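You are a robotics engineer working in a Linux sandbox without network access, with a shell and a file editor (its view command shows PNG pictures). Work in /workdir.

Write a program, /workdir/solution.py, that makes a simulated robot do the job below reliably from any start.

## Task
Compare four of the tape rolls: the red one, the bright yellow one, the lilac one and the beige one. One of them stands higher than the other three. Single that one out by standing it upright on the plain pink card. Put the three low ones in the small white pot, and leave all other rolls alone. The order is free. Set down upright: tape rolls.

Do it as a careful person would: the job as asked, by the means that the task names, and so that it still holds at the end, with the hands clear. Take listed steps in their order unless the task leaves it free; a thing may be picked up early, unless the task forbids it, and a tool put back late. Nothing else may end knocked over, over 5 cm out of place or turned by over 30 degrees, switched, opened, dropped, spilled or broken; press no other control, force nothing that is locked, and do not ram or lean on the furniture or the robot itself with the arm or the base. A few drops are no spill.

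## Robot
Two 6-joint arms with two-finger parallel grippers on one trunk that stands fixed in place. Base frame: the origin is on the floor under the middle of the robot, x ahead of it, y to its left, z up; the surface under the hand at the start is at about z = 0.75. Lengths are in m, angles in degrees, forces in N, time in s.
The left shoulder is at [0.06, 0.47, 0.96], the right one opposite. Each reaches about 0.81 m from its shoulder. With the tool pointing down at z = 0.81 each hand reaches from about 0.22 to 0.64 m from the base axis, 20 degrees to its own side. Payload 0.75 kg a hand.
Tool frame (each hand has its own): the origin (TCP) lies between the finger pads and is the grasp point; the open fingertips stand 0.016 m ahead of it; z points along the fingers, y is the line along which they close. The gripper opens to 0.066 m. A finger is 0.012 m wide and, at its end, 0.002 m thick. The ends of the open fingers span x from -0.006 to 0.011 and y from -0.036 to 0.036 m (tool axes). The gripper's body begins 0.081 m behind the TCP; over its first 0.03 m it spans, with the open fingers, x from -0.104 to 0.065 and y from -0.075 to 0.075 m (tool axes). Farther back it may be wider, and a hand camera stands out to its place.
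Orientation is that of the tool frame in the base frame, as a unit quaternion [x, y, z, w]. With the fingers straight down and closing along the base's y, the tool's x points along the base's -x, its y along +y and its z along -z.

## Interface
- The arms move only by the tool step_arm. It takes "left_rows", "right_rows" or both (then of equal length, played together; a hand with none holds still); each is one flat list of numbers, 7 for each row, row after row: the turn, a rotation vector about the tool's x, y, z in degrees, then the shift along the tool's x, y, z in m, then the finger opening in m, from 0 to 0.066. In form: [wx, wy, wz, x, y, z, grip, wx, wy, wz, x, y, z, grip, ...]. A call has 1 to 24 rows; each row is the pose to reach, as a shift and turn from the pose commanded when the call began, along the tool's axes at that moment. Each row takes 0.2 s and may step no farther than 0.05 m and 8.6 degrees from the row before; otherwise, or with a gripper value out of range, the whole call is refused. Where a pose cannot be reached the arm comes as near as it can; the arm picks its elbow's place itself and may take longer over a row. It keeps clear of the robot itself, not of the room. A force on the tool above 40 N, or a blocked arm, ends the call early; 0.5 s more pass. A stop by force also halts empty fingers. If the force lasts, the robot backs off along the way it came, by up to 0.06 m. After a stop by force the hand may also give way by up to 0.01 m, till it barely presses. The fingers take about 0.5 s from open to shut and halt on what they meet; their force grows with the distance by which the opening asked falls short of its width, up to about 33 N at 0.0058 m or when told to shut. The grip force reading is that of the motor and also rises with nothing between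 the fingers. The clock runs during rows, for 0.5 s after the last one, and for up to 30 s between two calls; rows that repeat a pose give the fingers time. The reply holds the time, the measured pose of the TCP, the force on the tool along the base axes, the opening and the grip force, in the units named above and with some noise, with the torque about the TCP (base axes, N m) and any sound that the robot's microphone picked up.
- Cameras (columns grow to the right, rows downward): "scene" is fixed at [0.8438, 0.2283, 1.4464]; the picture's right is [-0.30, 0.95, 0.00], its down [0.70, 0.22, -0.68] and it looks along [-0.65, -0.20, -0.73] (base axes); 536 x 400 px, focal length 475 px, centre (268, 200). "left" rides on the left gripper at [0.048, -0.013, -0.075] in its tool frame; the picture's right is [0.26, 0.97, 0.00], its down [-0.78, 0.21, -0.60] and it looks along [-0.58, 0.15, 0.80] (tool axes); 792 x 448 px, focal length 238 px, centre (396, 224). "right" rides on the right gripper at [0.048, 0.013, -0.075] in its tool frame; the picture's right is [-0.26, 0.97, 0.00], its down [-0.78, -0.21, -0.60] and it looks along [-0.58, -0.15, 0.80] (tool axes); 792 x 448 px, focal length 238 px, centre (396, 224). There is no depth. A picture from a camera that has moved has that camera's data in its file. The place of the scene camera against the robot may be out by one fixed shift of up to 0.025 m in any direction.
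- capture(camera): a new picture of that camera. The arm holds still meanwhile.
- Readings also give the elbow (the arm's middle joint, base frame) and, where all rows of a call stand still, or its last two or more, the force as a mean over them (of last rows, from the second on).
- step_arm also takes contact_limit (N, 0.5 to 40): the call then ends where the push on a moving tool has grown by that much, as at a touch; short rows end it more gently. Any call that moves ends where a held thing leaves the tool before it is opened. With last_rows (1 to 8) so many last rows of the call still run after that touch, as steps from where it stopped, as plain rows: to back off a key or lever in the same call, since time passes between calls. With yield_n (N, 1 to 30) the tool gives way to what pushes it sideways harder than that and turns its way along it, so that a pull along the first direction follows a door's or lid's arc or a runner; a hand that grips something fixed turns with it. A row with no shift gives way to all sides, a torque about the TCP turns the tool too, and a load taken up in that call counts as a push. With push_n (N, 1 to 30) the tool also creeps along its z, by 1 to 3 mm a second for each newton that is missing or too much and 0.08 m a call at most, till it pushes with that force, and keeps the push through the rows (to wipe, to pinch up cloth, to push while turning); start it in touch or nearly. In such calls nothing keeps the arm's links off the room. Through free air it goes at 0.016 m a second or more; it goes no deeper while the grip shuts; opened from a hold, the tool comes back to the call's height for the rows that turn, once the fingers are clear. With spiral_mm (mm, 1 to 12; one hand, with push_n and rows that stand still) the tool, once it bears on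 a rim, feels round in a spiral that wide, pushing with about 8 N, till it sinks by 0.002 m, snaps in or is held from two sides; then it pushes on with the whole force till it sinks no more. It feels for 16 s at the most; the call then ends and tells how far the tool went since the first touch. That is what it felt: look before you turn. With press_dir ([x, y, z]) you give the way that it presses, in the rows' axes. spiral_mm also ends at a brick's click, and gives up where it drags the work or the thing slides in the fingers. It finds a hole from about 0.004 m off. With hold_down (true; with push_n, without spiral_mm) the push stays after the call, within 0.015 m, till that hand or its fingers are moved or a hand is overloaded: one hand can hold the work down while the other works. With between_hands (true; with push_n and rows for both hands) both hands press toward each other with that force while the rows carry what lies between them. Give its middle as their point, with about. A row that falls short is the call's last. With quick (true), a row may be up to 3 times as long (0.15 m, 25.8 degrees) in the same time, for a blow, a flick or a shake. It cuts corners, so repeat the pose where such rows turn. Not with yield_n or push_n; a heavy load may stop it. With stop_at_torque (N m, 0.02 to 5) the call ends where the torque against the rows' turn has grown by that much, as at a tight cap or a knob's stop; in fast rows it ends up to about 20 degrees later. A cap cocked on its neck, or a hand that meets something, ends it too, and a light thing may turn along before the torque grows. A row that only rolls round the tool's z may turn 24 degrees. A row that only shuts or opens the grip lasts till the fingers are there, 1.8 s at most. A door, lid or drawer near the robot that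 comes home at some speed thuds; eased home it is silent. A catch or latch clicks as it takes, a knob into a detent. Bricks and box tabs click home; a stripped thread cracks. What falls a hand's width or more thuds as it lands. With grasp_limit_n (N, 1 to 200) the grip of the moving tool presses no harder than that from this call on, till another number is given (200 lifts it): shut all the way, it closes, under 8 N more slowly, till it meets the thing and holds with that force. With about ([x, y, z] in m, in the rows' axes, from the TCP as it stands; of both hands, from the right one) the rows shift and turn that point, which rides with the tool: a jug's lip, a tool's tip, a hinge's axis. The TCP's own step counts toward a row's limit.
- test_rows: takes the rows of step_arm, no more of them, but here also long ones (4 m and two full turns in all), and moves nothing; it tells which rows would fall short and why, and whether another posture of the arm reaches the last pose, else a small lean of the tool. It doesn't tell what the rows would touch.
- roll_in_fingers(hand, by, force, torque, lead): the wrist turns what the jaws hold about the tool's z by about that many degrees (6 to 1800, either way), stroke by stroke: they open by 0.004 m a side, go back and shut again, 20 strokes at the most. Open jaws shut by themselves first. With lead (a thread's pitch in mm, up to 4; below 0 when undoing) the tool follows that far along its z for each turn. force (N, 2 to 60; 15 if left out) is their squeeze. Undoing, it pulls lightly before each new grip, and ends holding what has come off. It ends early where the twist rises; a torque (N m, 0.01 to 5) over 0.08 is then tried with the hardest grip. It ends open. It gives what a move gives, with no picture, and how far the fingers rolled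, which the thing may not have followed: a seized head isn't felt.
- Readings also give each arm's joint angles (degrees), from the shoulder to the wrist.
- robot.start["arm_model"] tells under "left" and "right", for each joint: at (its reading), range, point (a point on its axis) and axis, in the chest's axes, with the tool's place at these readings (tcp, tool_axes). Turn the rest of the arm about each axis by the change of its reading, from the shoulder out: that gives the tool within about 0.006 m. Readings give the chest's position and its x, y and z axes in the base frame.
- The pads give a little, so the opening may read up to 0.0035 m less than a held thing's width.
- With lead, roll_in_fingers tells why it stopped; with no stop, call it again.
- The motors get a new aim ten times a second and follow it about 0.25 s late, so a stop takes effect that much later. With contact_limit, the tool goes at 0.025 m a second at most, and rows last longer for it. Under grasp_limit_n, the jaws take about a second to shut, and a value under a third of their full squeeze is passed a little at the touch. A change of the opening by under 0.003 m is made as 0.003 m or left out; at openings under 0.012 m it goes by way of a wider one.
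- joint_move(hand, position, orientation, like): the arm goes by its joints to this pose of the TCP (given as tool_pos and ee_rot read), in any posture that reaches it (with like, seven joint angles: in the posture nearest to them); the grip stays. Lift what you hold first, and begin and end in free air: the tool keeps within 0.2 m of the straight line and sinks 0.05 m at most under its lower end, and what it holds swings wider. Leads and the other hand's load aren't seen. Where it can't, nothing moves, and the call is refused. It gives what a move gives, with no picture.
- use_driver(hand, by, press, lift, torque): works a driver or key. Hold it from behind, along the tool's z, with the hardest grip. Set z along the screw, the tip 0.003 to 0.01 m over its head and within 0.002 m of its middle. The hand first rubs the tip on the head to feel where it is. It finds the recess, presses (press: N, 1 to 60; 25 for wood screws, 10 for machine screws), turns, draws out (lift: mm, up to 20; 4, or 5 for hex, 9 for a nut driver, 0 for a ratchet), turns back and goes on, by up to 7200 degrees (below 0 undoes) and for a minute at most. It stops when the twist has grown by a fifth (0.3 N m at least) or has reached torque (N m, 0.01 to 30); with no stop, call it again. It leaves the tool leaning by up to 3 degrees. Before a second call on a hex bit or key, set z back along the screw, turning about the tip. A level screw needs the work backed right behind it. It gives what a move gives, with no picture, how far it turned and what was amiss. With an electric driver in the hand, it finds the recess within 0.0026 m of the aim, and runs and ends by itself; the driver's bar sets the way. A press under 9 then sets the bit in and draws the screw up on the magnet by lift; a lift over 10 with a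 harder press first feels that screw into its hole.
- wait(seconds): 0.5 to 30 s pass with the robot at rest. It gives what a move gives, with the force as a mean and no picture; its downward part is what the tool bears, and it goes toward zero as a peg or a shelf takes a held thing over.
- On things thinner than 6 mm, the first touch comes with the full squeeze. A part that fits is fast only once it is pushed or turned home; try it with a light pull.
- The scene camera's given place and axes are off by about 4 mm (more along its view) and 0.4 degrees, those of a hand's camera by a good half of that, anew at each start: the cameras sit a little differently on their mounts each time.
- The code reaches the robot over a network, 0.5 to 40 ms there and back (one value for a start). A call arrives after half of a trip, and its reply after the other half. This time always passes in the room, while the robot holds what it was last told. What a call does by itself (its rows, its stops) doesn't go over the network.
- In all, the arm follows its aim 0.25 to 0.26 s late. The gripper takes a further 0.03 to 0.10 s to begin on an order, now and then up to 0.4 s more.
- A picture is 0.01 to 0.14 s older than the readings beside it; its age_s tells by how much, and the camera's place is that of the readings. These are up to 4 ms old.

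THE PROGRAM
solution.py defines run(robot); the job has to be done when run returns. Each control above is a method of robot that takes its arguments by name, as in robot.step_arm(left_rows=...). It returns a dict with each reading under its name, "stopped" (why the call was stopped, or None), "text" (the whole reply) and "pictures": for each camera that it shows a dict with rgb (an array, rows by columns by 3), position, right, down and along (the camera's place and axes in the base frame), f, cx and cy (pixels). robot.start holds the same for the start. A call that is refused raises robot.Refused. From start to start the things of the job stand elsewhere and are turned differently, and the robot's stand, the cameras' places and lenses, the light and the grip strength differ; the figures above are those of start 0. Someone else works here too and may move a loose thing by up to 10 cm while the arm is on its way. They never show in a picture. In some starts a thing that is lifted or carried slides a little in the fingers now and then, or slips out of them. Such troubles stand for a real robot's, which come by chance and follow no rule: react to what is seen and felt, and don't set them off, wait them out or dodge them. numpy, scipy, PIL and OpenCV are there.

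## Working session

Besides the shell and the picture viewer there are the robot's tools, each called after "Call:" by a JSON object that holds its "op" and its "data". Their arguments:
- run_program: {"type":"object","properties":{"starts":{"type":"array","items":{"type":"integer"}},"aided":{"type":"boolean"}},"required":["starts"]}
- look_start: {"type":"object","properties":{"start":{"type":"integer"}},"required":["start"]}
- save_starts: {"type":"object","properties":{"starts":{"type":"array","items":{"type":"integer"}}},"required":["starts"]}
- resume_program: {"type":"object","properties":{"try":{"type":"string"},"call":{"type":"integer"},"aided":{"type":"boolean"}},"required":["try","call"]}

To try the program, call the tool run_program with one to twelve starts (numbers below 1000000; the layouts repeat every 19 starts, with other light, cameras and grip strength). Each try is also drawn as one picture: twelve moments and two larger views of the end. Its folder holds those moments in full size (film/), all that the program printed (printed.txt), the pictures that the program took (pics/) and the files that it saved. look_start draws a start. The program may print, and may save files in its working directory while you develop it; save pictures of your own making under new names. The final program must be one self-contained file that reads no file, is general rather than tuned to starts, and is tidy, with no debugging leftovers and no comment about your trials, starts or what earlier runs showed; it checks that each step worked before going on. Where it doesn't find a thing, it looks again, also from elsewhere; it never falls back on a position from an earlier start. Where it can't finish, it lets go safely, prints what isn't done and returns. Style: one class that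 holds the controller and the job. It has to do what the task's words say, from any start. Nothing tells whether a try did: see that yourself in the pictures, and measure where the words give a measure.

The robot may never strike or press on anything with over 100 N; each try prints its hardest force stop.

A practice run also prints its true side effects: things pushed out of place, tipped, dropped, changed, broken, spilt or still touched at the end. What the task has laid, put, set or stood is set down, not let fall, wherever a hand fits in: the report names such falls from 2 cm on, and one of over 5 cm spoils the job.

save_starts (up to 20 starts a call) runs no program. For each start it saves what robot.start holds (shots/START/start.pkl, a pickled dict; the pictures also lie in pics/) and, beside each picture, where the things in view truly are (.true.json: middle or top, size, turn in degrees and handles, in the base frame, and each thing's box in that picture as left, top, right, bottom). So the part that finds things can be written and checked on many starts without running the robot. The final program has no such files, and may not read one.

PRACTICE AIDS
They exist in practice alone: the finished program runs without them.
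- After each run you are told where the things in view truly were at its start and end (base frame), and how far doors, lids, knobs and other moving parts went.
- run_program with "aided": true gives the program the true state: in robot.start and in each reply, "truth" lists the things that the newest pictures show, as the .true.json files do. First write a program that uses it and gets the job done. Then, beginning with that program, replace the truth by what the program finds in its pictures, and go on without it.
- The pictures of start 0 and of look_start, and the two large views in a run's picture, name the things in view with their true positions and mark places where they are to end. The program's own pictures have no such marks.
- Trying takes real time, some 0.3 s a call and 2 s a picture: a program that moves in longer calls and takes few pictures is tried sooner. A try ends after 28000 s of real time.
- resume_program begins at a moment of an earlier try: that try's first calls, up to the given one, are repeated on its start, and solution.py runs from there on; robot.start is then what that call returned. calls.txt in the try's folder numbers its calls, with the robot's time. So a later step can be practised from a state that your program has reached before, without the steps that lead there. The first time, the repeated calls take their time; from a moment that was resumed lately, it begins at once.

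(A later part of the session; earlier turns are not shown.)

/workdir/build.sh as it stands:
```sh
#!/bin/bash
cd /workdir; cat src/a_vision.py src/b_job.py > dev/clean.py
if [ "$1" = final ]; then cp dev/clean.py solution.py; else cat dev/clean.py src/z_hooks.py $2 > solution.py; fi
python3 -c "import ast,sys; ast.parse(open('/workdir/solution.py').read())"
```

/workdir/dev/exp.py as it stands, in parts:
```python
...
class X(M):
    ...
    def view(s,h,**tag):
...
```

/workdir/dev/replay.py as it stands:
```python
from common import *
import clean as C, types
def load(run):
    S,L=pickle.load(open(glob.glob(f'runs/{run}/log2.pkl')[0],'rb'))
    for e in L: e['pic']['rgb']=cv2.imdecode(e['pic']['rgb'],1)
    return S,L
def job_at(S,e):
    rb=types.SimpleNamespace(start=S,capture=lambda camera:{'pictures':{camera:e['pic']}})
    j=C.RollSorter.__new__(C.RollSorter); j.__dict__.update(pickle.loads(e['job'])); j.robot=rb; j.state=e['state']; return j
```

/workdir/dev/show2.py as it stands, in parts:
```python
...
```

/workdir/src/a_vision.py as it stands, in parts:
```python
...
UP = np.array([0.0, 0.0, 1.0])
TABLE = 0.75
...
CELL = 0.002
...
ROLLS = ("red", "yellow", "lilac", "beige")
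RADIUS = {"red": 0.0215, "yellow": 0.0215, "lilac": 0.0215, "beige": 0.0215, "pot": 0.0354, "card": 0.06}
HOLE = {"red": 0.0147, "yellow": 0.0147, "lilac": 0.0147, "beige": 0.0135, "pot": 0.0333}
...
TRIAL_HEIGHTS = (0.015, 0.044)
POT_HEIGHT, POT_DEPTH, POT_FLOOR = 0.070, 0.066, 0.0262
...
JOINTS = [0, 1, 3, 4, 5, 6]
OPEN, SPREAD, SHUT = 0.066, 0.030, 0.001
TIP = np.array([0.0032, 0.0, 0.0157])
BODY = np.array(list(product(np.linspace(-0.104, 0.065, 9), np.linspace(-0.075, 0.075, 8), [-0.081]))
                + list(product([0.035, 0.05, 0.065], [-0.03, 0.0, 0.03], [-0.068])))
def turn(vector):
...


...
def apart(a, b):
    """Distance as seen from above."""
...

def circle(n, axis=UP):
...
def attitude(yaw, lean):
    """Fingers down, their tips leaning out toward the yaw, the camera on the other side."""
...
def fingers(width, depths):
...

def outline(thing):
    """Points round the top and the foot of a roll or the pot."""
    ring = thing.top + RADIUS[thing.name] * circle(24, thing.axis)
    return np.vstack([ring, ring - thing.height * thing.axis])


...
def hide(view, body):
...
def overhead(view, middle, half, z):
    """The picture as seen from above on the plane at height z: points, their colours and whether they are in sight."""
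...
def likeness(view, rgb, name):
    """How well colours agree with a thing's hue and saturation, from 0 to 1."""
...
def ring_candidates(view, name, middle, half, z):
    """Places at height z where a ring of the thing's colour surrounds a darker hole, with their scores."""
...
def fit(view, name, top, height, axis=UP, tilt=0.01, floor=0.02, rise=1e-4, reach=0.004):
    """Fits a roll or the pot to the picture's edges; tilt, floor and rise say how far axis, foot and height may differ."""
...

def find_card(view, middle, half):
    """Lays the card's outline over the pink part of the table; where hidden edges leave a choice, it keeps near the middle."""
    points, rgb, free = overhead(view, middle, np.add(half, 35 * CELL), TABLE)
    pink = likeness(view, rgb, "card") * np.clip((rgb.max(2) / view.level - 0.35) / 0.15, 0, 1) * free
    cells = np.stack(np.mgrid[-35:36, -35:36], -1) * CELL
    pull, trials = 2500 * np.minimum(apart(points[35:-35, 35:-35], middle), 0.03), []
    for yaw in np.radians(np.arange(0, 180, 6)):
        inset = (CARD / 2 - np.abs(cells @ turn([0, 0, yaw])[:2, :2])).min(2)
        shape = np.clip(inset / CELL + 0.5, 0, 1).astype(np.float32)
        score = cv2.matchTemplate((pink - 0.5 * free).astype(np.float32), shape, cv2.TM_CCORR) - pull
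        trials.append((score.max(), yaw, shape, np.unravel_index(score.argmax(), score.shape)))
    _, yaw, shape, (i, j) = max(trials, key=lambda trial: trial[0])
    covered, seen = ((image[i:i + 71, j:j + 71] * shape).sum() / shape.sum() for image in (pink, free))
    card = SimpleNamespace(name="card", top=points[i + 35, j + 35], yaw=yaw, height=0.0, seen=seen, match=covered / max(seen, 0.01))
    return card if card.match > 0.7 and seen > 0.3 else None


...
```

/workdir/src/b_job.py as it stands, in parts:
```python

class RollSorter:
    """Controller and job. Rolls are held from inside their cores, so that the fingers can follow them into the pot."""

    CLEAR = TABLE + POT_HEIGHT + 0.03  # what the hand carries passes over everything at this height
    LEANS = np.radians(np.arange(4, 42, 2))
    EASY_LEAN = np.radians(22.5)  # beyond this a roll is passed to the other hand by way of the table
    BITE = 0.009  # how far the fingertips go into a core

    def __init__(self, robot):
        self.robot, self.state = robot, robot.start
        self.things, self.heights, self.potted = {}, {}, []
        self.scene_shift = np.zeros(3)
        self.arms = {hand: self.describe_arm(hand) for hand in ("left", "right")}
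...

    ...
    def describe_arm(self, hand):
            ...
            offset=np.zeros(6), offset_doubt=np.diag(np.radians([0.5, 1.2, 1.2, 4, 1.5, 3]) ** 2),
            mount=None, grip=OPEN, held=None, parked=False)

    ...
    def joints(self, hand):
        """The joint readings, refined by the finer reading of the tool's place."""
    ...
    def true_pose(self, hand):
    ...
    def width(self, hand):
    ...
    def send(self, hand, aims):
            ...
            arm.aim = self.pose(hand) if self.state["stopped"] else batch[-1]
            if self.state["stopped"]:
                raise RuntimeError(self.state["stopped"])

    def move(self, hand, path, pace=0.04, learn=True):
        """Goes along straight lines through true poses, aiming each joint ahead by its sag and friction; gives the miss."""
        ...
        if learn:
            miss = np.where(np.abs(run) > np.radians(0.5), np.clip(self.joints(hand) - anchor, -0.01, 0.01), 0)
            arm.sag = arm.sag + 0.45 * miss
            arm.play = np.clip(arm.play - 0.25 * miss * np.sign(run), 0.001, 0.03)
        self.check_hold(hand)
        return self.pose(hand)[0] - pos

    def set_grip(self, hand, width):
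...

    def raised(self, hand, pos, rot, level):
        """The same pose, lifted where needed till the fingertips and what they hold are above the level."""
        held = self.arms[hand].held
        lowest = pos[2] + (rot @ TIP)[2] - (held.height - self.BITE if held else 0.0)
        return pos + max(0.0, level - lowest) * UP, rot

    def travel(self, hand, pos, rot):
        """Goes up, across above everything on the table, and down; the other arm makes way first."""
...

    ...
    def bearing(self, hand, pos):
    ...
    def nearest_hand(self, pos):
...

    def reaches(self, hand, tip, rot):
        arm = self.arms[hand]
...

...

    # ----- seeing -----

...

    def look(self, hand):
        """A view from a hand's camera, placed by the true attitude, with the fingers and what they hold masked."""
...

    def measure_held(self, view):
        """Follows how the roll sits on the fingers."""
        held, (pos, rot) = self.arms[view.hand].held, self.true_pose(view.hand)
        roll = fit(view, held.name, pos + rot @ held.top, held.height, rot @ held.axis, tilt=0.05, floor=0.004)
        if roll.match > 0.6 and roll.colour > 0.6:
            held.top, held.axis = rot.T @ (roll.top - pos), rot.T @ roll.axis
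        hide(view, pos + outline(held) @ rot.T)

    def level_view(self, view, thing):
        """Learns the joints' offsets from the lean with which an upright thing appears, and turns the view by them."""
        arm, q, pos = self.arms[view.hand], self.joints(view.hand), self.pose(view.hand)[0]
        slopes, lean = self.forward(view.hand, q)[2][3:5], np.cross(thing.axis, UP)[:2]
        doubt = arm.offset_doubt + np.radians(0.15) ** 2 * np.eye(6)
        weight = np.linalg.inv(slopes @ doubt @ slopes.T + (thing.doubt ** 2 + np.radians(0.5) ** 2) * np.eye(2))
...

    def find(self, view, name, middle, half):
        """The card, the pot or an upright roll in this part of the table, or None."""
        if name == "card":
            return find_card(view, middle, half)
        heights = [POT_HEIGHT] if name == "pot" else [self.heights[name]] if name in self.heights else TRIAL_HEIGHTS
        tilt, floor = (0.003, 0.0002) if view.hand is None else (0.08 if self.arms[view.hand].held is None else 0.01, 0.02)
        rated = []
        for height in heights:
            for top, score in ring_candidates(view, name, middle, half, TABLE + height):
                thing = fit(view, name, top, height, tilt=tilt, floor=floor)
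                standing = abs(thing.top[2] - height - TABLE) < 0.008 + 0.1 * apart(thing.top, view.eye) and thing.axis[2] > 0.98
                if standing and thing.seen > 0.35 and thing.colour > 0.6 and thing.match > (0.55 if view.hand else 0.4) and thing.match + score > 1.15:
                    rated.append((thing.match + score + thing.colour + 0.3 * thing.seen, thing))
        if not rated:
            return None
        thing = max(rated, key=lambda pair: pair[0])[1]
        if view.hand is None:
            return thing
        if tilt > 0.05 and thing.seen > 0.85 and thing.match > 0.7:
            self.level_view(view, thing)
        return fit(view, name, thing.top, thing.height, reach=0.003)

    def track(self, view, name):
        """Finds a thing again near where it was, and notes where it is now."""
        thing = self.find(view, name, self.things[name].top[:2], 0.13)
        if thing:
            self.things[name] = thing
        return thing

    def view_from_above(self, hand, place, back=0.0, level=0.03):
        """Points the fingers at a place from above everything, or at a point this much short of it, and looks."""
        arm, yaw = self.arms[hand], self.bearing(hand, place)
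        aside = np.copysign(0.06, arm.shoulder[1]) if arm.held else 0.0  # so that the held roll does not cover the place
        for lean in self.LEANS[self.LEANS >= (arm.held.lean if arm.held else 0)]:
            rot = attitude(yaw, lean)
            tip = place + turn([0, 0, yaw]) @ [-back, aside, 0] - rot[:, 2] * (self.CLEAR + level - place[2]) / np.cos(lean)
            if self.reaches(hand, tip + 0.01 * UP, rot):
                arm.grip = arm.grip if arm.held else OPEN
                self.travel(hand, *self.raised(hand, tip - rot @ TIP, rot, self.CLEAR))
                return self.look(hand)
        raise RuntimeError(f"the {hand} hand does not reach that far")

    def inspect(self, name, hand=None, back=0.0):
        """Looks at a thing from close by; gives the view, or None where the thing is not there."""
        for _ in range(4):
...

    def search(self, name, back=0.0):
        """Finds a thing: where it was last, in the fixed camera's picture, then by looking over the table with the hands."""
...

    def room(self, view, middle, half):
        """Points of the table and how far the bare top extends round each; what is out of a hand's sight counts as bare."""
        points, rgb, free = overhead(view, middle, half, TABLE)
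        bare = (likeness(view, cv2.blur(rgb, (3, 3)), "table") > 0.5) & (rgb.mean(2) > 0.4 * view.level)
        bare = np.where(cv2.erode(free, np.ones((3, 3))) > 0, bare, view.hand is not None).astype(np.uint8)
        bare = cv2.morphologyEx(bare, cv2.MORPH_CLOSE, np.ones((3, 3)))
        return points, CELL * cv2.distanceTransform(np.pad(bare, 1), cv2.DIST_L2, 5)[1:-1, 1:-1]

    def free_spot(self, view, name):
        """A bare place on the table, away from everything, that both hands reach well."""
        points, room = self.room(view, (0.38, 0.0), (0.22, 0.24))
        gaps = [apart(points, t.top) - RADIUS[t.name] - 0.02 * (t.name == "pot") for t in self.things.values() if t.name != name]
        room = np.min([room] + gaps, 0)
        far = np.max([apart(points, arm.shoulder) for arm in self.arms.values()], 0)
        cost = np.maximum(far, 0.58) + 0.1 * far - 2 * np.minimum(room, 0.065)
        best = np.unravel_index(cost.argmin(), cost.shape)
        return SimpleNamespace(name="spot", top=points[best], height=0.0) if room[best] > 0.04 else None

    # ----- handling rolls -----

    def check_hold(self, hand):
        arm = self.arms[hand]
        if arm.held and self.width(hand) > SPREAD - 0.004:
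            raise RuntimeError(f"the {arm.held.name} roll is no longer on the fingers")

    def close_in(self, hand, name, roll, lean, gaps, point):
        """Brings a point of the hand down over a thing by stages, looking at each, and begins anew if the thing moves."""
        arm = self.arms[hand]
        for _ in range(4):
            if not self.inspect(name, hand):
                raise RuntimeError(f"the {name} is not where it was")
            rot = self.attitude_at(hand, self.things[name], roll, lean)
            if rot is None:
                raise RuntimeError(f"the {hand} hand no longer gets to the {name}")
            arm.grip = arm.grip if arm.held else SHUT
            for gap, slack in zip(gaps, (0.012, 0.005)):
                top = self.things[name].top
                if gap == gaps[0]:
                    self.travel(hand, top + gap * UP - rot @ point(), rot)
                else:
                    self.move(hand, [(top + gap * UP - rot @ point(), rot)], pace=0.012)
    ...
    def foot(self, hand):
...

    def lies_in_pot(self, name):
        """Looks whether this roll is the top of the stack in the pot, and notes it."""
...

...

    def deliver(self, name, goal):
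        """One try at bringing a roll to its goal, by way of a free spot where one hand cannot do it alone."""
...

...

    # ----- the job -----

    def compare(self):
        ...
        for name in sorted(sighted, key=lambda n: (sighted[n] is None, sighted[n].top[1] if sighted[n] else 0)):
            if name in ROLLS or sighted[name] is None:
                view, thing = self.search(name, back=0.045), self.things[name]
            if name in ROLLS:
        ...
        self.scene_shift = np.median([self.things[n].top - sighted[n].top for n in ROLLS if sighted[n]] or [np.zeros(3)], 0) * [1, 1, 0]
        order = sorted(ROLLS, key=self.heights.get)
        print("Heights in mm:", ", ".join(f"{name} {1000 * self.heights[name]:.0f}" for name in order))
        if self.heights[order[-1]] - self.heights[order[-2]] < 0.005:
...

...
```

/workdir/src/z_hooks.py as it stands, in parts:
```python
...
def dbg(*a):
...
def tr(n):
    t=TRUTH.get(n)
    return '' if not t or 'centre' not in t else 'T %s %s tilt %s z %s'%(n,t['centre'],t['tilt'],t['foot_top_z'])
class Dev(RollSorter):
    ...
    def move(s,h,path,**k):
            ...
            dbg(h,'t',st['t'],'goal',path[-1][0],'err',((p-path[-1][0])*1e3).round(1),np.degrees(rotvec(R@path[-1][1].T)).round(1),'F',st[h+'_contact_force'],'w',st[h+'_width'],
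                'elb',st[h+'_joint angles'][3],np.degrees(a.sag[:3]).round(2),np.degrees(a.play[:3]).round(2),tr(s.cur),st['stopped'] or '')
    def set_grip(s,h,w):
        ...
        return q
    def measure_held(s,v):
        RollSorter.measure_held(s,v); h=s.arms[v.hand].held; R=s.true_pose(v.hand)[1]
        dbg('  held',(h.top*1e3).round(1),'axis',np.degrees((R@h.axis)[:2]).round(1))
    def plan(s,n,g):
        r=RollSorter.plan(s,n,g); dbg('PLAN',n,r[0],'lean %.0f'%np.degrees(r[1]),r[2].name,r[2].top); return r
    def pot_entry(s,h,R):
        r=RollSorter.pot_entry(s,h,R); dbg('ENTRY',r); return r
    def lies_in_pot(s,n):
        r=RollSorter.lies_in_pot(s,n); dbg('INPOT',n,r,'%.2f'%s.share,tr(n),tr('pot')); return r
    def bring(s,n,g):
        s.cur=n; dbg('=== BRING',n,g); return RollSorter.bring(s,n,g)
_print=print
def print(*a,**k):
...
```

View /workdir/pics/a.png

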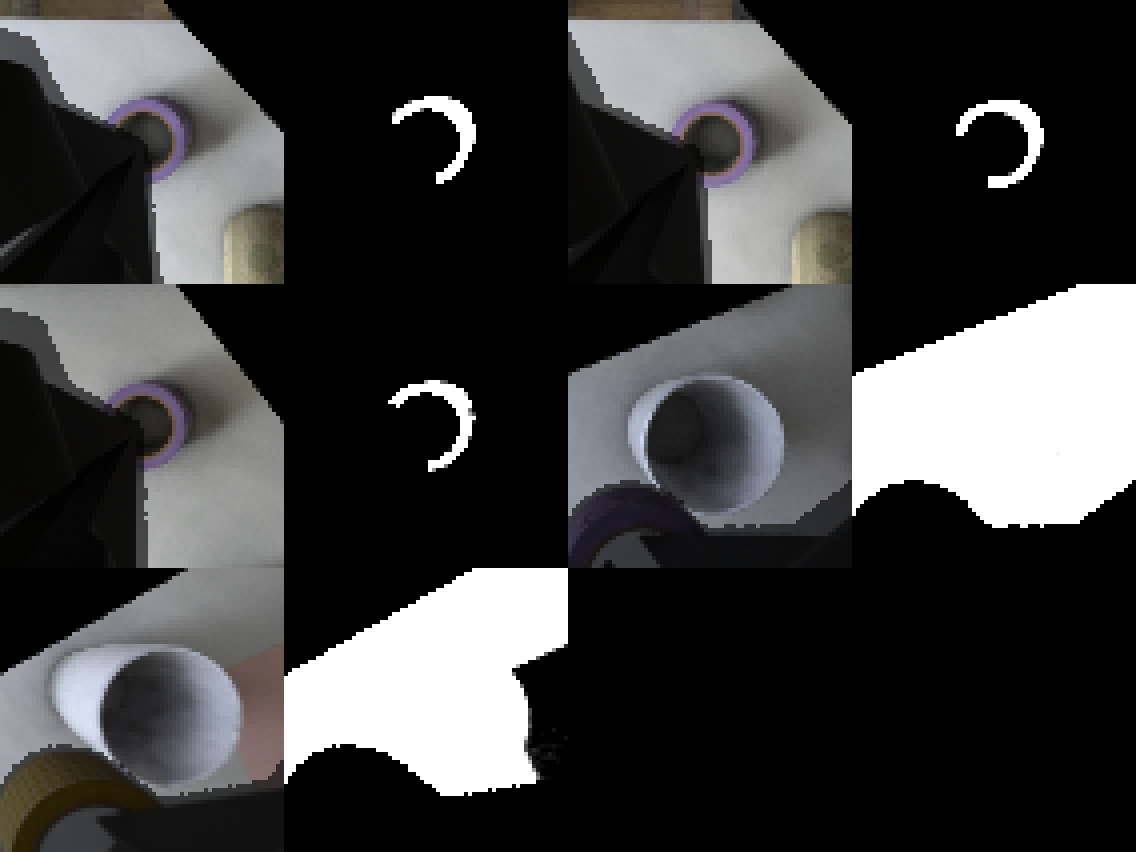

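```bash
cd /workdir && cp -r src src_inner && python3 - <<'EOF'
import re
a=open('src/a_vision.py').read()
a=a.replace('''def find_card(view''','''def best_fit(view, name, starts, height, enough=0.8, **freedom):
    """The best of the fits from these (top, axis) pairs; it stops at one that is good enough."""
    fits = []
    for top, axis in starts:
        fits.append(fit(view, name, top, height, axis, **freedom))
        if fits[-1].match > enough and fits[-1].colour > 0.8:
            break
    return max(fits, key=lambda thing: thing.match + thing.colour)


def find_card(view''',1)
open('src/a_vision.py','w').write(a)
b=open('src/b_job.py').read()
i=b.index('    def find(self, view, name'); j=b.index('    def track(self')
b=b[:i]+'''    def find(self, view, name, middle, half):
        """The card, the pot or an upright roll in this part of the table, or None."""
        if name == "card":
            return find_card(view, middle, half)
        heights = [POT_HEIGHT] if name == "pot" else [self.heights[name]] if name in self.heights else TRIAL_HEIGHTS
        rated = []
        for height in heights:
            for top, score in ring_candidates(view, name, middle, half, TABLE + height):
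                if view.hand:
                    starts = [(top + shift, UP) for shift in [0, *(0.15 * RADIUS[name] * circle(6))]]
                    thing = best_fit(view, name, starts, height, tilt=0.01, floor=0.002)
                else:
                    thing = fit(view, name, top, height, tilt=0.003, floor=0.0002)
                standing = abs(thing.top[2] - height - TABLE) < 0.008 + 0.1 * apart(thing.top, view.eye) and thing.axis[2] > 0.98
                if standing and thing.seen > 0.35 and thing.colour > 0.6 and thing.match > (0.5 if view.hand else 0.4) and thing.match + score > 1.15:
                    rated.append((thing.match + score + thing.colour + 0.3 * thing.seen, thing))
                    if thing.match > 0.7:
                        break
        if not rated:
            return None
        thing = max(rated, key=lambda pair: pair[0])[1]
        if view.hand is None:
            return thing
        if thing.seen > 0.85 and not self.arms[view.hand].held:
            leaning = fit(view, name, thing.top, thing.height, tilt=0.08, reach=0.003)
            if leaning.match > max(0.7, thing.match - 0.05):
                thing = leaning
                self.level_view(view, thing)
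        return fit(view, name, thing.top, thing.height, reach=0.003)

'''+b[j:]
open('src/b_job.py','w').write(b)
EOF
./build.sh dev; cat > dev/f2.py <<'EOF'
# replays every logged hand-camera find with the present code
from replay import *
import re,time,os
from multiprocessing import Pool
def one(run):
    S,L=load(run); out=[]; i=None
    for l in open(f'runs/{run}/dbg.txt'):
        m=re.match(r'  PIC (\d+)',l)
        if m: i=int(m[1]); continue
        m=re.match(r'  find (\w+) (None|\[[^\]]*\])',l)
        if not m or L[i]['cam']=='scene' or m[1]=='card': continue
        e=L[i]; j=job_at(S,e); n=m[1]
        if n not in j.things: continue
        v=j.look(e['cam']); t0=time.time(); q=j.find(v,n,j.things[n].top[:2],0.13); dt=time.time()-t0
        T=e['truth'].get(n); T=np.r_[T['centre'][:2],T['foot_top_z'][1]] if T and 'centre' in T else np.full(3,np.nan)
        old=None if m[2]=='None' else np.array(m[2][1:-1].split(),float)
        out.append((run,i,n,old,q and q.top,q and q.match,T,dt))
    return out
if __name__=='__main__':
    runs=[os.path.basename(r) for p in sys.argv[1:] for r in sorted(glob.glob(f'runs/{p}*'))]
    R=sum(Pool(2).map(one,runs),[])
    print(len(R),'cpu',np.mean([r[7] for r in R]).round(2),np.max([r[7] for r in R]).round(2))
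    for run,i,n,old,new,match,T,dt in R:
        if old is None or new is None or np.abs(old-new).max()>0.0025:
            print(run,i,n,'old',None if old is None else (old-T)*1e3,'new',None if new is None else (new-T)*1e3,match and round(match,2))
    for n in('pot','red','yellow','lilac','beige'): print(n,np.percentile([r[5] for r in R if r[2]==n and r[5]],[0,5,25,50,90]))
EOF
time python3 dev/f2.py 012
```

```text
404 cpu 0.15 0.7
012_start0 49 beige old None new None None
012_start0 60 beige old None new None None
012_start0 62 beige old None new None None
012_start0 63 beige old None new None None
012_start0 64 beige old None new [ 0.64 -5.21  9.64] 0.92
012_start0 65 beige old [-4.2  4.5  2.4] new None None
012_start0 66 beige old None new None None
012_start0 68 beige old None new None None
012_start0 69 beige old None new None None
012_start0 70 beige old None new None None
012_start0 71 beige old None new None None
012_start0 72 beige old None new [3.48 0.53 1.3 ] 0.94
012_start10 31 lilac old None new [-0.7  -2.11  0.49] 0.92
012_start10 34 lilac old None new [-0.76 -2.23  0.92] 0.92
012_start10 37 lilac old None new [-0.42 -1.77  0.62] 0.91
012_start10 40 lilac old None new [-0.62 -1.96  1.  ] 0.92
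012_start10 46 lilac old None new [-0.71 -2.19  0.59] 0.9
012_start10 49 lilac old None new [-0.65 -2.17  0.92] 0.94
012_start10 52 lilac old None new [-0.71 -2.57  0.71] 0.91
012_start10 55 lilac old None new [-0.81 -1.89  0.98] 0.95
012_start13 16 yellow old None new None None
012_start13 25 yellow old None new [ 3.12  3.96 -1.44] 0.98
012_start13 41 lilac old None new [ 2.23  3.36 -1.83] 0.91
012_start13 44 lilac old None new [ 2.48  3.62 -1.28] 0.9
012_start13 46 lilac old None new [ 2.03  3.5  -1.78] 0.91
012_start13 48 lilac old None new [ 2.17  3.71 -1.72] 0.92
012_start13 54 lilac old None new [ 2.43  3.58 -1.43] 0.88
012_start13 56 lilac old None new [ 1.98  3.59 -1.49] 0.9
012_start13 59 lilac old None new [ 2.46  3.78 -1.36] 0.89
012_start18 12 pot old None new [2.9 2.1 0.1] 0.75
012_start18 24 pot old [ 0.3 -0.3 -1.8] new [-0.2  -1.18  1.27] 0.72
012_start18 32 pot old [-0.3 -1.2  1.6] new [ 0.93 -1.18 -3.19] 0.71
012_start3 17 pot old None new [-0.51 10.5   1.76] 0.6
012_start3 89 pot old None new [-2.21 10.15 -1.42] 0.53
012_start3 91 pot old None new [-2.66 10.36 -1.16] 0.52
012_start3 92 pot old None new [ 1.24 11.46 -2.86] 0.62
012_start3 95 pot old None new [-1.11  9.97 -1.28] 0.53
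012_start5 19 pot old [-0.4  0.9  1.2] new [-0.01  1.74 -1.8 ] 0.79
012_start5 33 pot old [0.  1.  1.6] new [ 0.43  1.91 -1.  ] 0.76
012_start6 28 pot old None new [-0.18  0.88  0.8 ] 0.87
012_start6 30 pot old None new [-0.12  1.05  0.75] 0.85
012_start6 31 pot old None new [ 1.9   4.36 -1.07] 0.79
012_start6 32 pot old None new None None
012_start6 33 pot old None new [  2.64 -22.15 -13.64] 0.78
012_start6 34 pot old None new [-15.29   5.09   6.01] 0.88
012_start6 35 pot old None new None None
pot [0.52 0.59 0.7  0.76 0.83]
red [0.88 0.9  0.91 0.95 0.99]
yellow [0.87 0.88 0.89 0.9  0.97]
lilac [0.84 0.87 0.89 0.91 0.93]
beige [0.83 0.87 0.94 0.99 1.  ]
real	0m39.872s
user	1m16.059s
sys	0m0.734s
```

```bash
cd /workdir && grep -A1 "PIC \(2[6-9]\|3[0-6]\) " runs/012_start6/dbg.txt | grep -v "^--" | sed 's/  */ /g;s/cpu.*//' | tr '\n' ' ' | sed 's/ PIC/\nPIC/g' | cut -c1-150; python3 dev/show2.py 012_start6 "[28,30,32,33,34,35]" 3; cp pics/a.png pics/b.png;  python3 dev/show2.py 012_start13 "[15,16,17]" 3; python3 -c "
import cv2,numpy as np
cv2.imwrite('pics/a.png',np.vstack([cv2.imread('pics/b.png'),cv2.imread('pics/a.png')]))"
```

```text
PIC 26 right call 74  held [4. 0.1 6.5] axis [ 0.3 -0.1] 
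PIC 27 right call 76  held [ 4.1 -0.2 6.1] axis [0.4 0.2] 
PIC 28 right call 84  find pot None skew [-1.5 0.4 1.6]  
PIC 29 scene call 87  find pot [ 0.5416 -0.0853 0.82 ] h 0.0700 match 0.70 seen 1.00 col 1.00 dT [-1.4 2.7 -0. ]  
PIC 30 right call 89  find pot None skew [-1.5 0.4 1.6]  
PIC 31 right call 91  find pot None skew [-1.3 0.6 1.9]  
PIC 32 right call 93  find pot None skew [-1.4 0.2 1.8]  
PIC 33 left call 97  find pot None skew [-2.4 5.2 2. ]  
PIC 34 left call 99  find pot None skew [-3.3 4.2 2.9]  
PIC 35 right call 103  find pot None skew [-1.2 0.8 1.8]  
PIC 36 right call 105  find pot [ 0.543 -0.088 0.8206] h 0.0700 match 0.80 seen 1.00 col 1.00 dT [-0. -0. 0.6] skew [-1.8 0.4 1.1]  
```

View /workdir/pics/a.png

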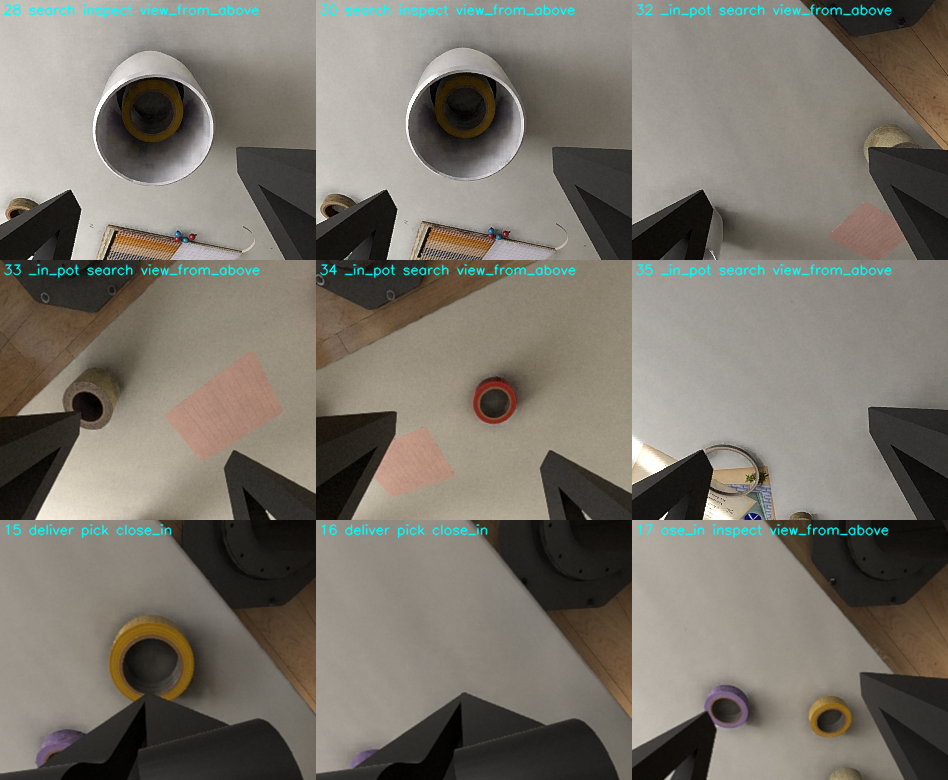

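```bash
cd /workdir && python3 - <<'EOF'
a=open('src/a_vision.py').read()
a=a.replace('OPEN, SPREAD, SHUT = 0.066, 0.030, 0.001','OPEN, ASTRIDE, LOOSE, SHUT = 0.066, 0.028, 0.013, 0.0')
open('src/a_vision.py','w').write(a)
b=open('src/b_job.py').read()
def between(s,start,end,new):
    i=s.index(start); j=s.index(end,i); return s[:i]+new+s[j:]
b=between(b,'class RollSorter','    def __init__','''class RollSorter:
    """Controller and job. Rolls are pinched by their walls, which leaves the fingers room to follow them into the pot."""

    CLEAR = TABLE + POT_HEIGHT + 0.03  # what the hand carries passes over everything at this height
    LEANS = np.radians(np.arange(4, 42, 2))
    EASY_LEAN = np.radians(18.5)  # beyond this a roll is passed to the other hand by way of the table

''')
b=b.replace("self.things, self.heights, self.potted = {}, {}, []","self.things, self.heights, self.potted, self.surveys = {}, {}, [], []")
b=b.replace("mount=None, grip=OPEN, held=None, parked=False)","eagerness=0.45, mount=None, grip=OPEN, held=None, parked=False)")
b=b.replace('''            if self.state["stopped"]:
                raise RuntimeError(self.state["stopped"])''','''            if self.state["stopped"]:
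                arm.eagerness = 1.0  # a stop changes how the joints sag
                raise RuntimeError(self.state["stopped"])''')
b=b.replace('''            miss = np.where(np.abs(run) > np.radians(0.5), np.clip(self.joints(hand) - anchor, -0.01, 0.01), 0)
            arm.sag = arm.sag + 0.45 * miss
            arm.play = np.clip(arm.play - 0.25 * miss * np.sign(run), 0.001, 0.03)
''','''            miss = np.clip(self.joints(hand) - anchor, -0.022 * arm.eagerness, 0.022 * arm.eagerness) * (np.abs(run) > np.radians(0.5))
            arm.sag = arm.sag + arm.eagerness * miss
            arm.play = np.clip(arm.play - 0.45 * (1 - arm.eagerness) * miss * np.sign(run), 0.001, 0.03)
            arm.eagerness = 0.5 * arm.eagerness + 0.225
''')
b=between(b,'    def raised(','    def travel','''    def raised(self, hand, pos, rot, level):
        """The same pose, lifted where needed till the fingertips and what they hold are above the level."""
        held = self.arms[hand].held
        lowest = pos[2] + (rot @ (foot(held) if held else TIP))[2]
        return pos + max(0.0, level - lowest) * UP, rot

''')
b=between(b,'    def reaches(','    # ----- seeing','''    def reaches(self, hand, pos, rot, spare=0.0):
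        arm = self.arms[hand]
        return np.linalg.norm(pos - arm.hand_length * rot[:, 2] - arm.shoulder) <= arm.span - spare

    def clearance(self, pos, rot, width, names):
        """Least gap between the hand and the things other than the named ones."""
        points = pos + np.vstack([fingers(width, np.arange(0, 0.1, 0.005)), BODY]) @ rot.T
        others = [t for t in self.things.values() if t.name not in names and t.height > 0]
        return min([np.maximum(apart(points, t.top) - RADIUS[t.name], points[:, 2] - t.top[2]).min() for t in others], default=1.0)

    def grasp(self, name, side, lean):
        """How a roll sits in the tool frame when its wall is pinched at this lean, with its middle to this side."""
        height = self.heights[name]
        bite = min(0.016, height - 0.005)
        top = TIP + [-0.06 * bite, side * (RADIUS[name] + HOLE[name]) / 2, -bite]
        return SimpleNamespace(name=name, side=side, height=height, top=top, axis=attitude(0, lean).T @ UP)

    def attitude_at(self, hand, place, hold, spare=0.0):
        """An attitude in which the hand takes or leaves a roll at a place, clear of the neighbours, or None."""
        low = np.r_[place.top[:2], TABLE + 0.02 * (place.name == "pot")]
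        tips = [0] if spare else [0, 3, 6, 9]  # where the reach runs short, the roll may tip a little
        for tip, swing in product(np.radians(tips), np.radians([0, 15, -15, 30, -30, 45, -45, 60, -60])):
            rot = attitude(self.bearing(hand, low) + swing, max(lean_of(hold), 0) + tip)
            pos = low - rot @ foot(hold)
            if (self.reaches(hand, pos + (self.CLEAR - low[2]) * UP, rot, spare)
                    and self.clearance(pos, rot, ASTRIDE, (place.name, hold.name)) > 0.004 + 0.5 * spare):
                return rot
        return None

    def easiest_grasp(self, hand, roll, target):
        """The least lean at which the hand gets to both places, with its grasp."""
        for lean, side in product(self.LEANS, np.sign(self.arms[hand].shoulder[1]) * np.array([SIDE, -SIDE])):
            hold = self.grasp(roll.name, side, lean)
            if all(self.attitude_at(hand, place, hold, spare=0.006) is not None for place in (roll, target)):
                return lean, hand, hold, target
        return np.inf, hand, None, target

    def plan(self, name, goal):
        """Hand, grasp and destination for a roll: the goal, or a free spot from which the other hand can take it there."""
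        roll, target = self.things[name], self.things[goal]
        best = min((self.easiest_grasp(hand, roll, target) for hand in self.arms), key=lambda way: way[0])
        giver, taker = self.nearest_hand(roll.top), self.nearest_hand(target.top)
        if best[0] > self.EASY_LEAN and best[1] != taker or best[0] > self.EASY_LEAN and giver != taker:
            for spot in self.free_spots(name)[:1]:
                relay = max(self.easiest_grasp(giver, roll, spot)[0], self.easiest_grasp(taker, SimpleNamespace(name=name, top=spot.top), target)[0])
                if relay < best[0] - 0.06 and giver != taker:
                    best = self.easiest_grasp(giver, roll, spot)
        if best[2] is None:
            raise RuntimeError(f"no hand gets from the {name} roll to the {goal}")
        return best[1:]

''')
b=between(b,'    def measure_held','    def level_view','''    def measure_held(self, view):
        """Follows how the roll sits in the fingers, where it may have slid or swung."""
        held, (pos, rot) = self.arms[view.hand].held, self.true_pose(view.hand)
        swings = [turn([0, angle, 0]) for angle in np.radians([0, 12, -12, 25, -25])]
        starts = [(pos + rot @ (TIP + swing @ (held.top - TIP + [0, 0, slide])), rot @ swing @ held.axis)
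                  for slide in (0, 0.004, -0.004) for swing in swings]
        roll = best_fit(view, held.name, starts, held.height, enough=0.7, tilt=0.05, floor=0.004)
        held.match = roll.match
        if roll.match > 0.6 and roll.colour > 0.6:
            held.top, held.axis = rot.T @ (roll.top - pos), rot.T @ roll.axis
        hide(view, pos + outline(held) @ rot.T)

''')
b=between(b,'    def view_from_above','    def inspect','''    def view_from_above(self, hand, place, back=0.0, level=0.03):
        """Points the fingers at a place from above everything, or at a point this much short of it, and looks."""
        arm, yaw = self.arms[hand], self.bearing(hand, place)
        aside = 0.045 * arm.held.side if arm.held else 0.0  # so that the held roll does not cover the place
        for lean in self.LEANS[self.LEANS >= (min(lean_of(arm.held), 0.5) - 0.02 if arm.held else 0)]:
            rot = attitude(yaw, lean)
            tip = place + turn([0, 0, yaw]) @ [-back, aside, 0] - rot[:, 2] * (self.CLEAR + level - place[2]) / np.cos(lean)
            pos, rot = self.raised(hand, tip - rot @ TIP, rot, self.CLEAR)
            if self.reaches(hand, pos, rot, spare=0.003):
                arm.grip = arm.grip if arm.held else OPEN
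                self.travel(hand, pos, rot)
                return self.look(hand)
        raise RuntimeError(f"the {hand} hand does not reach that far")

''')
b=between(b,'    def room(','    def lies_in_pot','''    def room(self, view, middle, half):
        """Points of the table and how far the bare top extends round each; what is out of sight counts as bare."""
        points, rgb, free = overhead(view, middle, half, TABLE)
        bare = (likeness(view, cv2.blur(rgb, (3, 3)), "table") > 0.5) & (rgb.mean(2) > 0.4 * view.level)
        bare = cv2.morphologyEx((bare | (cv2.erode(free, np.ones((3, 3))) == 0)).astype(np.uint8), cv2.MORPH_CLOSE, np.ones((3, 3)))
        return points, CELL * cv2.distanceTransform(np.pad(bare, 1), cv2.DIST_L2, 5)[1:-1, 1:-1]

    def free_spots(self, name):
        """Bare places on the table, away from everything; first those that both hands reach best."""
        maps = [self.room(view, (0.38, 0.0), (0.22, 0.34)) for view in self.surveys]
        points = maps[0][0][::5, ::5].reshape(-1, 3)
        gaps = [apart(points, t.top) - RADIUS[t.name] - 0.02 * (t.name == "pot") for t in self.things.values() if t.name != name]
        room = np.min([room[::5, ::5].ravel() for _, room in maps] + gaps, 0)
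        far = np.max([apart(points, arm.shoulder) for arm in self.arms.values()], 0)
        cost = np.maximum(far, 0.58) + 0.1 * far - 2 * np.minimum(room, 0.065)
        return [SimpleNamespace(name="spot", top=points[i], height=0.0) for i in np.argsort(cost) if room[i] > 0.04]

    # ----- handling rolls -----

    def check_hold(self, hand):
        arm = self.arms[hand]
        if arm.held and self.width(hand) < 0.002:
            raise RuntimeError(f"the {arm.held.name} roll is no longer in the fingers")

    def close_in(self, hand, name, hold, gaps):
        """Comes down over a thing by stages, looking at each, and begins anew if it moves; gives the attitude."""
        arm = self.arms[hand]
        for _ in range(4):
            if not self.inspect(name, hand):
                raise RuntimeError(f"the {name} is not where it was")
            rot = self.attitude_at(hand, self.things[name], hold)
            if rot is None:
                raise RuntimeError(f"the {hand} hand no longer gets to the {name}")
            if name == "pot":
                rot = max((rot @ turn([tip * hold.side, 0, 0]) for tip in np.radians([0, 5, 10, 15])), key=lambda r: self.pot_entry(hold, r)[0])
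            arm.grip = arm.grip if arm.held else ASTRIDE
            for gap, slack in zip(gaps, (0.012, 0.005)):
                top = self.things[name].top
                pos = top + gap * UP - rot @ (foot(hold) if arm.held else hold.top)
                if gap == gaps[0]:
                    self.travel(hand, pos, rot)
                else:
                    self.move(hand, [(pos, rot)], pace=0.012)
                found = self.track(self.look(hand), name)
                if not found or apart(found.top, top) > slack:
                    break
            else:
                return rot
        raise RuntimeError(f"the {name} does not keep still")

    def pick(self, hand, hold):
        """Sets the fingertips astride the roll's wall, pinches it and lifts."""
        arm, name, bite = self.arms[hand], hold.name, TIP[2] - hold.top[2]
        rot = self.close_in(hand, name, hold, (bite + 0.03, bite + 0.01))
        roll = self.things[name]
        if self.move(hand, [(roll.top - rot @ hold.top, rot)], pace=0.008, learn=False)[2] > 0.005:
            raise RuntimeError(f"the fingertips did not pass the top of the {name} roll")
        self.set_grip(hand, SHUT)
        if not 0.002 < self.width(hand) < LOOSE:
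            raise RuntimeError(f"the fingers have no hold on the {name} roll")
        pos, rot = self.true_pose(hand)
        hold.top[2], hold.axis, hold.table = rot[:, 2] @ (roll.top - pos), rot.T @ UP, roll.top[2] - roll.height
        arm.held = hold
        del self.things[name]
        self.move(hand, [(pos + 0.02 * UP, rot)], pace=0.012)
        self.look(hand)

    def let_go(self, hand, opening):
        """Opens the fingers so far and draws them up."""
        self.arms[hand].held = None
        self.set_grip(hand, opening)
        pos, rot = self.true_pose(hand)
        self.move(hand, [self.raised(hand, pos, rot, max(self.CLEAR, pos[2] + 0.01))], pace=0.025)

    def set_down(self, hand, target):
        """Stands the held roll on the card or on a free spot of the table."""
        held = self.arms[hand].held
        if target.name == "card":
            rot = self.close_in(hand, "card", held, (0.04,))
            place = self.things["card"].top
        else:
            place, rot = target.top, self.attitude_at(hand, target, held)
            if rot is None:
                raise RuntimeError("the free spot is out of reach")
            self.travel(hand, place + 0.05 * UP - rot @ foot(held), rot)
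            view = self.look(hand)
            if self.room(view, place[:2], 0.05)[1][25, 25] < 0.028:
                self.surveys.append(view)
                raise RuntimeError("the free spot is not free")
        place = np.r_[place[:2], held.table]
        for gap in (0.01, -0.002):
            self.move(hand, [(place + gap * UP - rot @ foot(held), rot)], pace=0.008 + gap, learn=gap > 0)
        self.things[held.name] = SimpleNamespace(name=held.name, top=place + held.height * UP, axis=UP, height=held.height)
        self.let_go(hand, 0.022)

    def pot_entry(self, hold, rot):
        """How deep the held roll's foot goes into the pot before it meets the stack or the fingers the rim, and how far off the middle."""
        hand, roll = ((points - foot(hold)) @ rot.T for points in (fingers(LOOSE, np.arange(0, 0.07, 0.001)), outline(hold)))
        shifts = np.array(list(product(np.arange(-0.009, 0.0095, 0.001), np.arange(-0.009, 0.0095, 0.001), [0])))
        shifts = shifts[apart(roll, -shifts[:, None]).max(1) < HOLE["pot"] - 0.0045]
        depths = np.where(apart(hand, -shifts[:, None]) > HOLE["pot"] - 0.002, hand[:, 2], 1).min(1)
        depths = np.minimum(depths, POT_DEPTH - sum(self.heights[name] for name in self.potted) + roll[:, 2].min())
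        best = np.argmax(depths - 0.1 * apart(shifts, UP))
        return depths[best], shifts[best]

    def put_in_pot(self, hand):
        """Lowers the held roll into the pot, onto the stack or as far as the fingers fit, and lets go."""
        held = self.arms[hand].held
        rot = self.close_in(hand, "pot", held, (0.028, 0.012))
        depth, shift = self.pot_entry(held, rot)
        rim = self.things["pot"].top + shift
        for down in np.linspace(0, depth, 4):
            if self.move(hand, [(rim - down * UP - rot @ foot(held), rot)], pace=0.008, learn=down < 0.6 * depth)[2] > 0.005 and down:
                if down < 0.02:
                    raise RuntimeError(f"the {held.name} roll does not go into the pot")
                break
        self.find(self.look(hand), "pot", rim[:2], 0.13)
        self.let_go(hand, LOOSE)
        if not self.lies_in_pot(held.name):
            raise RuntimeError(f"the {held.name} roll is not to be seen in the pot")

''')
b=between(b,'    def deliver','    # ----- the job','''    def put_aside(self, hand):
        """Stands the held roll on the best free spot that this hand reaches."""
        held = self.arms[hand].held
        spot = next((spot for spot in self.free_spots(held.name) if self.attitude_at(hand, spot, held, spare=0.003) is not None), None)
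        if spot is None:
            raise RuntimeError("there is no free spot on the table")
        self.set_down(hand, spot)

    def deliver(self, name, goal):
        """One try at bringing a roll to its goal, by way of a free spot where one hand cannot do it alone."""
        for _ in range(4):
            hand, target = next((hand for hand, arm in self.arms.items() if arm.held), None), self.things[goal]
            if hand is None:
                hand, hold, target = self.plan(name, goal)
                self.pick(hand, hold)
            elif self.arms[hand].held.name != name or self.attitude_at(hand, target, self.arms[hand].held) is None:
                self.put_aside(hand)
                continue
            if target.name == "pot":
                return self.put_in_pot(hand)
            self.set_down(hand, target)
            if target.name == "card":
                return None
        raise RuntimeError(f"the {name} roll has not reached the {goal}")

    def recover(self, name, goal):
        """After a failed step: draws back, and finds the roll and its goal anew."""
        for hand, arm in self.arms.items():
            if not arm.parked and (arm.held is None or self.width(hand) < 0.002):
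                self.let_go(hand, LOOSE if arm.held else min(arm.grip + LOOSE, OPEN))
        self.search(goal)
        if not any(arm.held for arm in self.arms.values()) and not (goal == "pot" and self.lies_in_pot(name)):
            self.search(name)

''')
b=b.replace('''        order = sorted(ROLLS, key=self.heights.get)
''','''        for thing in sighted.values():
            if thing and thing.height:
                hide(scene, outline(thing))
        scene.eye = scene.eye + self.scene_shift
        self.surveys.append(scene)
        order = sorted(ROLLS, key=self.heights.get)
''')
b=b.replace("            if name in ROLLS or sighted[name] is None:\n                view, thing","            if name != \"card\" or sighted[name] is None:\n                view, thing")
open('src/b_job.py','w').write(b)
a=open('src/a_vision.py').read()
a=a.replace('''def outline(thing):''','''def foot(thing):
    return thing.top - thing.height * thing.axis


def lean_of(hold):
    """The lean of the hand at which a held roll is upright."""
    return np.arctan2(-hold.axis[0], -hold.axis[2])


def outline(thing):''').replace('TIP = np.array','SIDE = 1\nTIP = np.array')
open('src/a_vision.py','w').write(a)
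z=open('src/z_hooks.py').read()
z=between(z,'    def measure_held','    def lies_in_pot','''    def measure_held(s,v):
        RollSorter.measure_held(s,v); h=s.arms[v.hand].held; R=s.true_pose(v.hand)[1]
        dbg('  held',(h.top*1e3).round(1),'axis',np.degrees((R@h.axis)[:2]).round(1),'match %.2f'%h.match)
    def plan(s,n,g):
        t0=time.time(); r=RollSorter.plan(s,n,g); dbg('PLAN',n,r[0],'lean %.0f'%np.degrees(lean_of(r[1])),'side',r[1].side,r[2].name,r[2].top,'cpu %.2f'%(time.time()-t0)); return r
    def let_go(s,h,o):
        held=s.arms[h].held
        if held:
            dbg('RELEASE',tr(held.name),tr('pot') if o==LOOSE else '', 'entry %s'%(s.pot_entry(held,s.true_pose(h)[1]),) if o==LOOSE else '')
        RollSorter.let_go(s,h,o)
''')
z=z.replace("np.degrees(a.sag[:3]).round(2),np.degrees(a.play[:3]).round(2),","")
open('src/z_hooks.py','w').write(z)
EOF
./build.sh dev && python3 - <<'EOF'
import sys; sys.path.insert(0,'/workdir/dev')
from replay import *
S,L=load('012_start3'); j=job_at(S,L[13]); j.surveys=[]
for lean in (4,14,24):
  for pot in ([],['red'],['red','lilac']):
    j.potted=pot; h=j.grasp('yellow',1,np.radians(lean)); R=C.attitude(0,np.radians(lean))
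    print(lean,pot,[(t,round((0.066-0.015*len(pot)-j.pot_entry(h,R@C.turn([np.radians(t),0,0]))[0])*1e3)) for t in(-15,0,5,10,15,20)],j.pot_entry(h,R@C.turn([np.radians(15),0,0]))[1]*1e3)
EOF
```

```text
4 [] [(-15, 54), (0, 39), (5, 32), (10, 27), (15, 19), (20, 21)] [1. 2. 0.]
4 ['red'] [(-15, 39), (0, 24), (5, 17), (10, 12), (15, 6), (20, 7)] [-0.  2.  0.]
4 ['red', 'lilac'] [(-15, 24), (0, 9), (5, 2), (10, 4), (15, 5), (20, 7)] [-0. -0.  0.]
14 [] [(-15, 56), (0, 41), (5, 37), (10, 31), (15, 24), (20, 24)] [4. 2. 0.]
14 ['red'] [(-15, 41), (0, 26), (5, 22), (10, 16), (15, 9), (20, 9)] [4. 2. 0.]
14 ['red', 'lilac'] [(-15, 26), (0, 11), (5, 7), (10, 3), (15, 5), (20, 7)] [-0. -0.  0.]
24 [] [(-15, 57), (0, 44), (5, 40), (10, 37), (15, 32), (20, 30)] [3. 3. 0.]
24 ['red'] [(-15, 42), (0, 29), (5, 25), (10, 22), (15, 17), (20, 15)] [3. 3. 0.]
24 ['red', 'lilac'] [(-15, 27), (0, 14), (5, 10), (10, 7), (15, 5), (20, 7)] [2. 2. 0.]
```

Call:
{"op": "run_program", "data": {"starts": [0,3], "aided": true}}

```text
start 0: the program ran to its end; ended at 177 s after 152 calls; force stops 0; side effects: none; picture: runs/013_start0/film.png
truly, at the start (base frame, m): wide map tape roll middle [0.292, 0.039, 0.772], turned 49.0 degrees; pink journalling card middle [0.487, 0.201, 0.75], turned 125.0 degrees; spare red tape roll middle [0.386, 0.235, 0.757], turned 92.0 degrees; spare lilac tape roll middle [0.279, -0.129, 0.757], turned -81.0 degrees; spare mustard tape roll middle [0.386, -0.082, 0.757], turned -62.0 degrees; small white pot middle [0.47, 0.05, 0.785], turned 77.0 degrees; double-sided tape roll middle [0.588, -0.238, 0.754], turned 177.0 degrees; small kraft tape roll middle [0.66, -0.123, 0.756], turned -168.0 degrees; playground photo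 middle [0.661, -0.208, 0.751], its own corners [[0.599, -0.18, 0.751], [0.613, -0.256, 0.751], [0.723, -0.235, 0.751], [0.709, -0.16, 0.751]], 100% lying open; botanical book page middle [0.658, -0.228, 0.75], its own corners [[0.57, -0.19, 0.75], [0.605, -0.308, 0.75], [0.747, -0.266, 0.75], [0.712, -0.148, 0.75]], 100% lying open
truly, at the end (base frame, m): wide map tape roll middle [0.487, 0.201, 0.773], turned 78.0 degrees; pink journalling card middle [0.487, 0.201, 0.75], turned 125.0 degrees; spare red tape roll middle [0.473, 0.049, 0.761], turned 81.0 degrees; white cup top [0.47, 0.05, 0.754], turned 77.0 degrees; spare lilac tape roll middle [0.475, 0.052, 0.776], turned -56.0 degrees; spare mustard tape roll middle [0.472, 0.053, 0.791], turned -44.0 degrees; pen cap middle [0.549, 0.44, 0.756], turned -88.0 degrees; black journal pen middle [0.547, 0.494, 0.755], turned -88.0 degrees; double-sided tape roll middle [0.588, -0.238, 0.754], turned 177.0 degrees; small white pot middle [0.47, 0.05, 0.785], turned 77.0 degrees
truly, parts that move: bead page marker turns from -100 (shut) to 100 (open) degrees: 0.4 at the start, 0.4 to 0.4 on the way, 0.4 at the end; bead page marker turns from -100 (shut) to 100 (open) degrees: 0.4 at the start, 0.4 to 0.4 on the way, 0.4 at the end; bead page marker turns from -100 (shut) to 100 (open) degrees: 0.4 at the start, 0.4 to 0.4 on the way, 0.4 at the end; squared page turns from 0 (shut) to 180 (open) degrees: 180 at the start, 180 to 180 on the way, 180 at the end; journal front cover turns from 0 (shut) to 180 (open) degrees: 180 at the start, 180 to 180 on the way, 180 at the end; checked page turns from 0 (shut) to 180 (open) degrees: -0 at the start, -0 to -0 on the way, -0 at the end; tea-stained page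 turns from 0 (shut) to 180 (open) degrees: -0 at the start, -0 to -0 on the way, -0 at the end; blue page turns from 0 (shut) to 180 (open) degrees: -0 at the start, -0 to -0 on the way, -0 at the end
Heights in mm: lilac 15, red 15, yellow 16, beige 44

start 3: the program ran to its end; ended at 161 s after 135 calls; force stops 0; side effects: none; picture: runs/013_start3/film.png
truly, at the start (base frame, m): wide map tape roll middle [0.329, 0.092, 0.772], turned 3.0 degrees; pink journalling card middle [0.54, 0.135, 0.75], turned 116.0 degrees; spare red tape roll middle [0.333, -0.001, 0.757], turned 133.0 degrees; white cup top [0.521, -0.014, 0.754], turned 160.0 degrees; spare lilac tape roll middle [0.425, -0.135, 0.757], turned -92.0 degrees; spare mustard tape roll middle [0.343, -0.153, 0.757], turned 132.0 degrees; small white pot middle [0.521, -0.014, 0.785], turned 160.0 degrees
truly, at the end (base frame, m): wide map tape roll middle [0.542, 0.134, 0.773], turned 9.0 degrees; pink journalling card middle [0.54, 0.135, 0.75], turned 116.0 degrees; spare red tape roll middle [0.528, -0.014, 0.791], turned 128.0 degrees; white cup top [0.52, -0.014, 0.754], turned 161.0 degrees; black journal pen middle [0.597, 0.394, 0.755], turned -88.0 degrees; pen cap middle [0.599, 0.34, 0.756], turned -88.0 degrees; double-sided tape roll middle [0.638, -0.338, 0.754], turned 177.0 degrees
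truly, parts that move: bead page marker turns from -100 (shut) to 100 (open) degrees: 0.4 at the start, 0.4 to 0.4 on the way, 0.4 at the end; bead page marker turns from -100 (shut) to 100 (open) degrees: 0.4 at the start, 0.4 to 0.4 on the way, 0.4 at the end; checked page turns from 0 (shut) to 180 (open) degrees: -0 at the start, -0 to -0 on the way, -0 at the end; tea-stained page turns from 0 (shut) to 180 (open) degrees: -0 at the start, -0 to -0 on the way, -0 at the end; blue page turns from 0 (shut) to 180 (open) degrees: -0 at the start, -0 to -0 on the way, -0 at the end; bead page marker turns from -100 (shut) to 100 (open) degrees: 0.4 at the start, 0.4 to 0.4 on the way, 0.4 at the end; squared page turns from 0 (shut) to 180 (open) degrees: 180 at the start, 180 to 180 on the way, 180 at the end; journal front cover turns from 0 (shut) to 180 (open) degrees: 180 at the start, 180 to 180 on the way, 180 at the end
Heights in mm: red 15, lilac 15, yellow 15, beige 44
```

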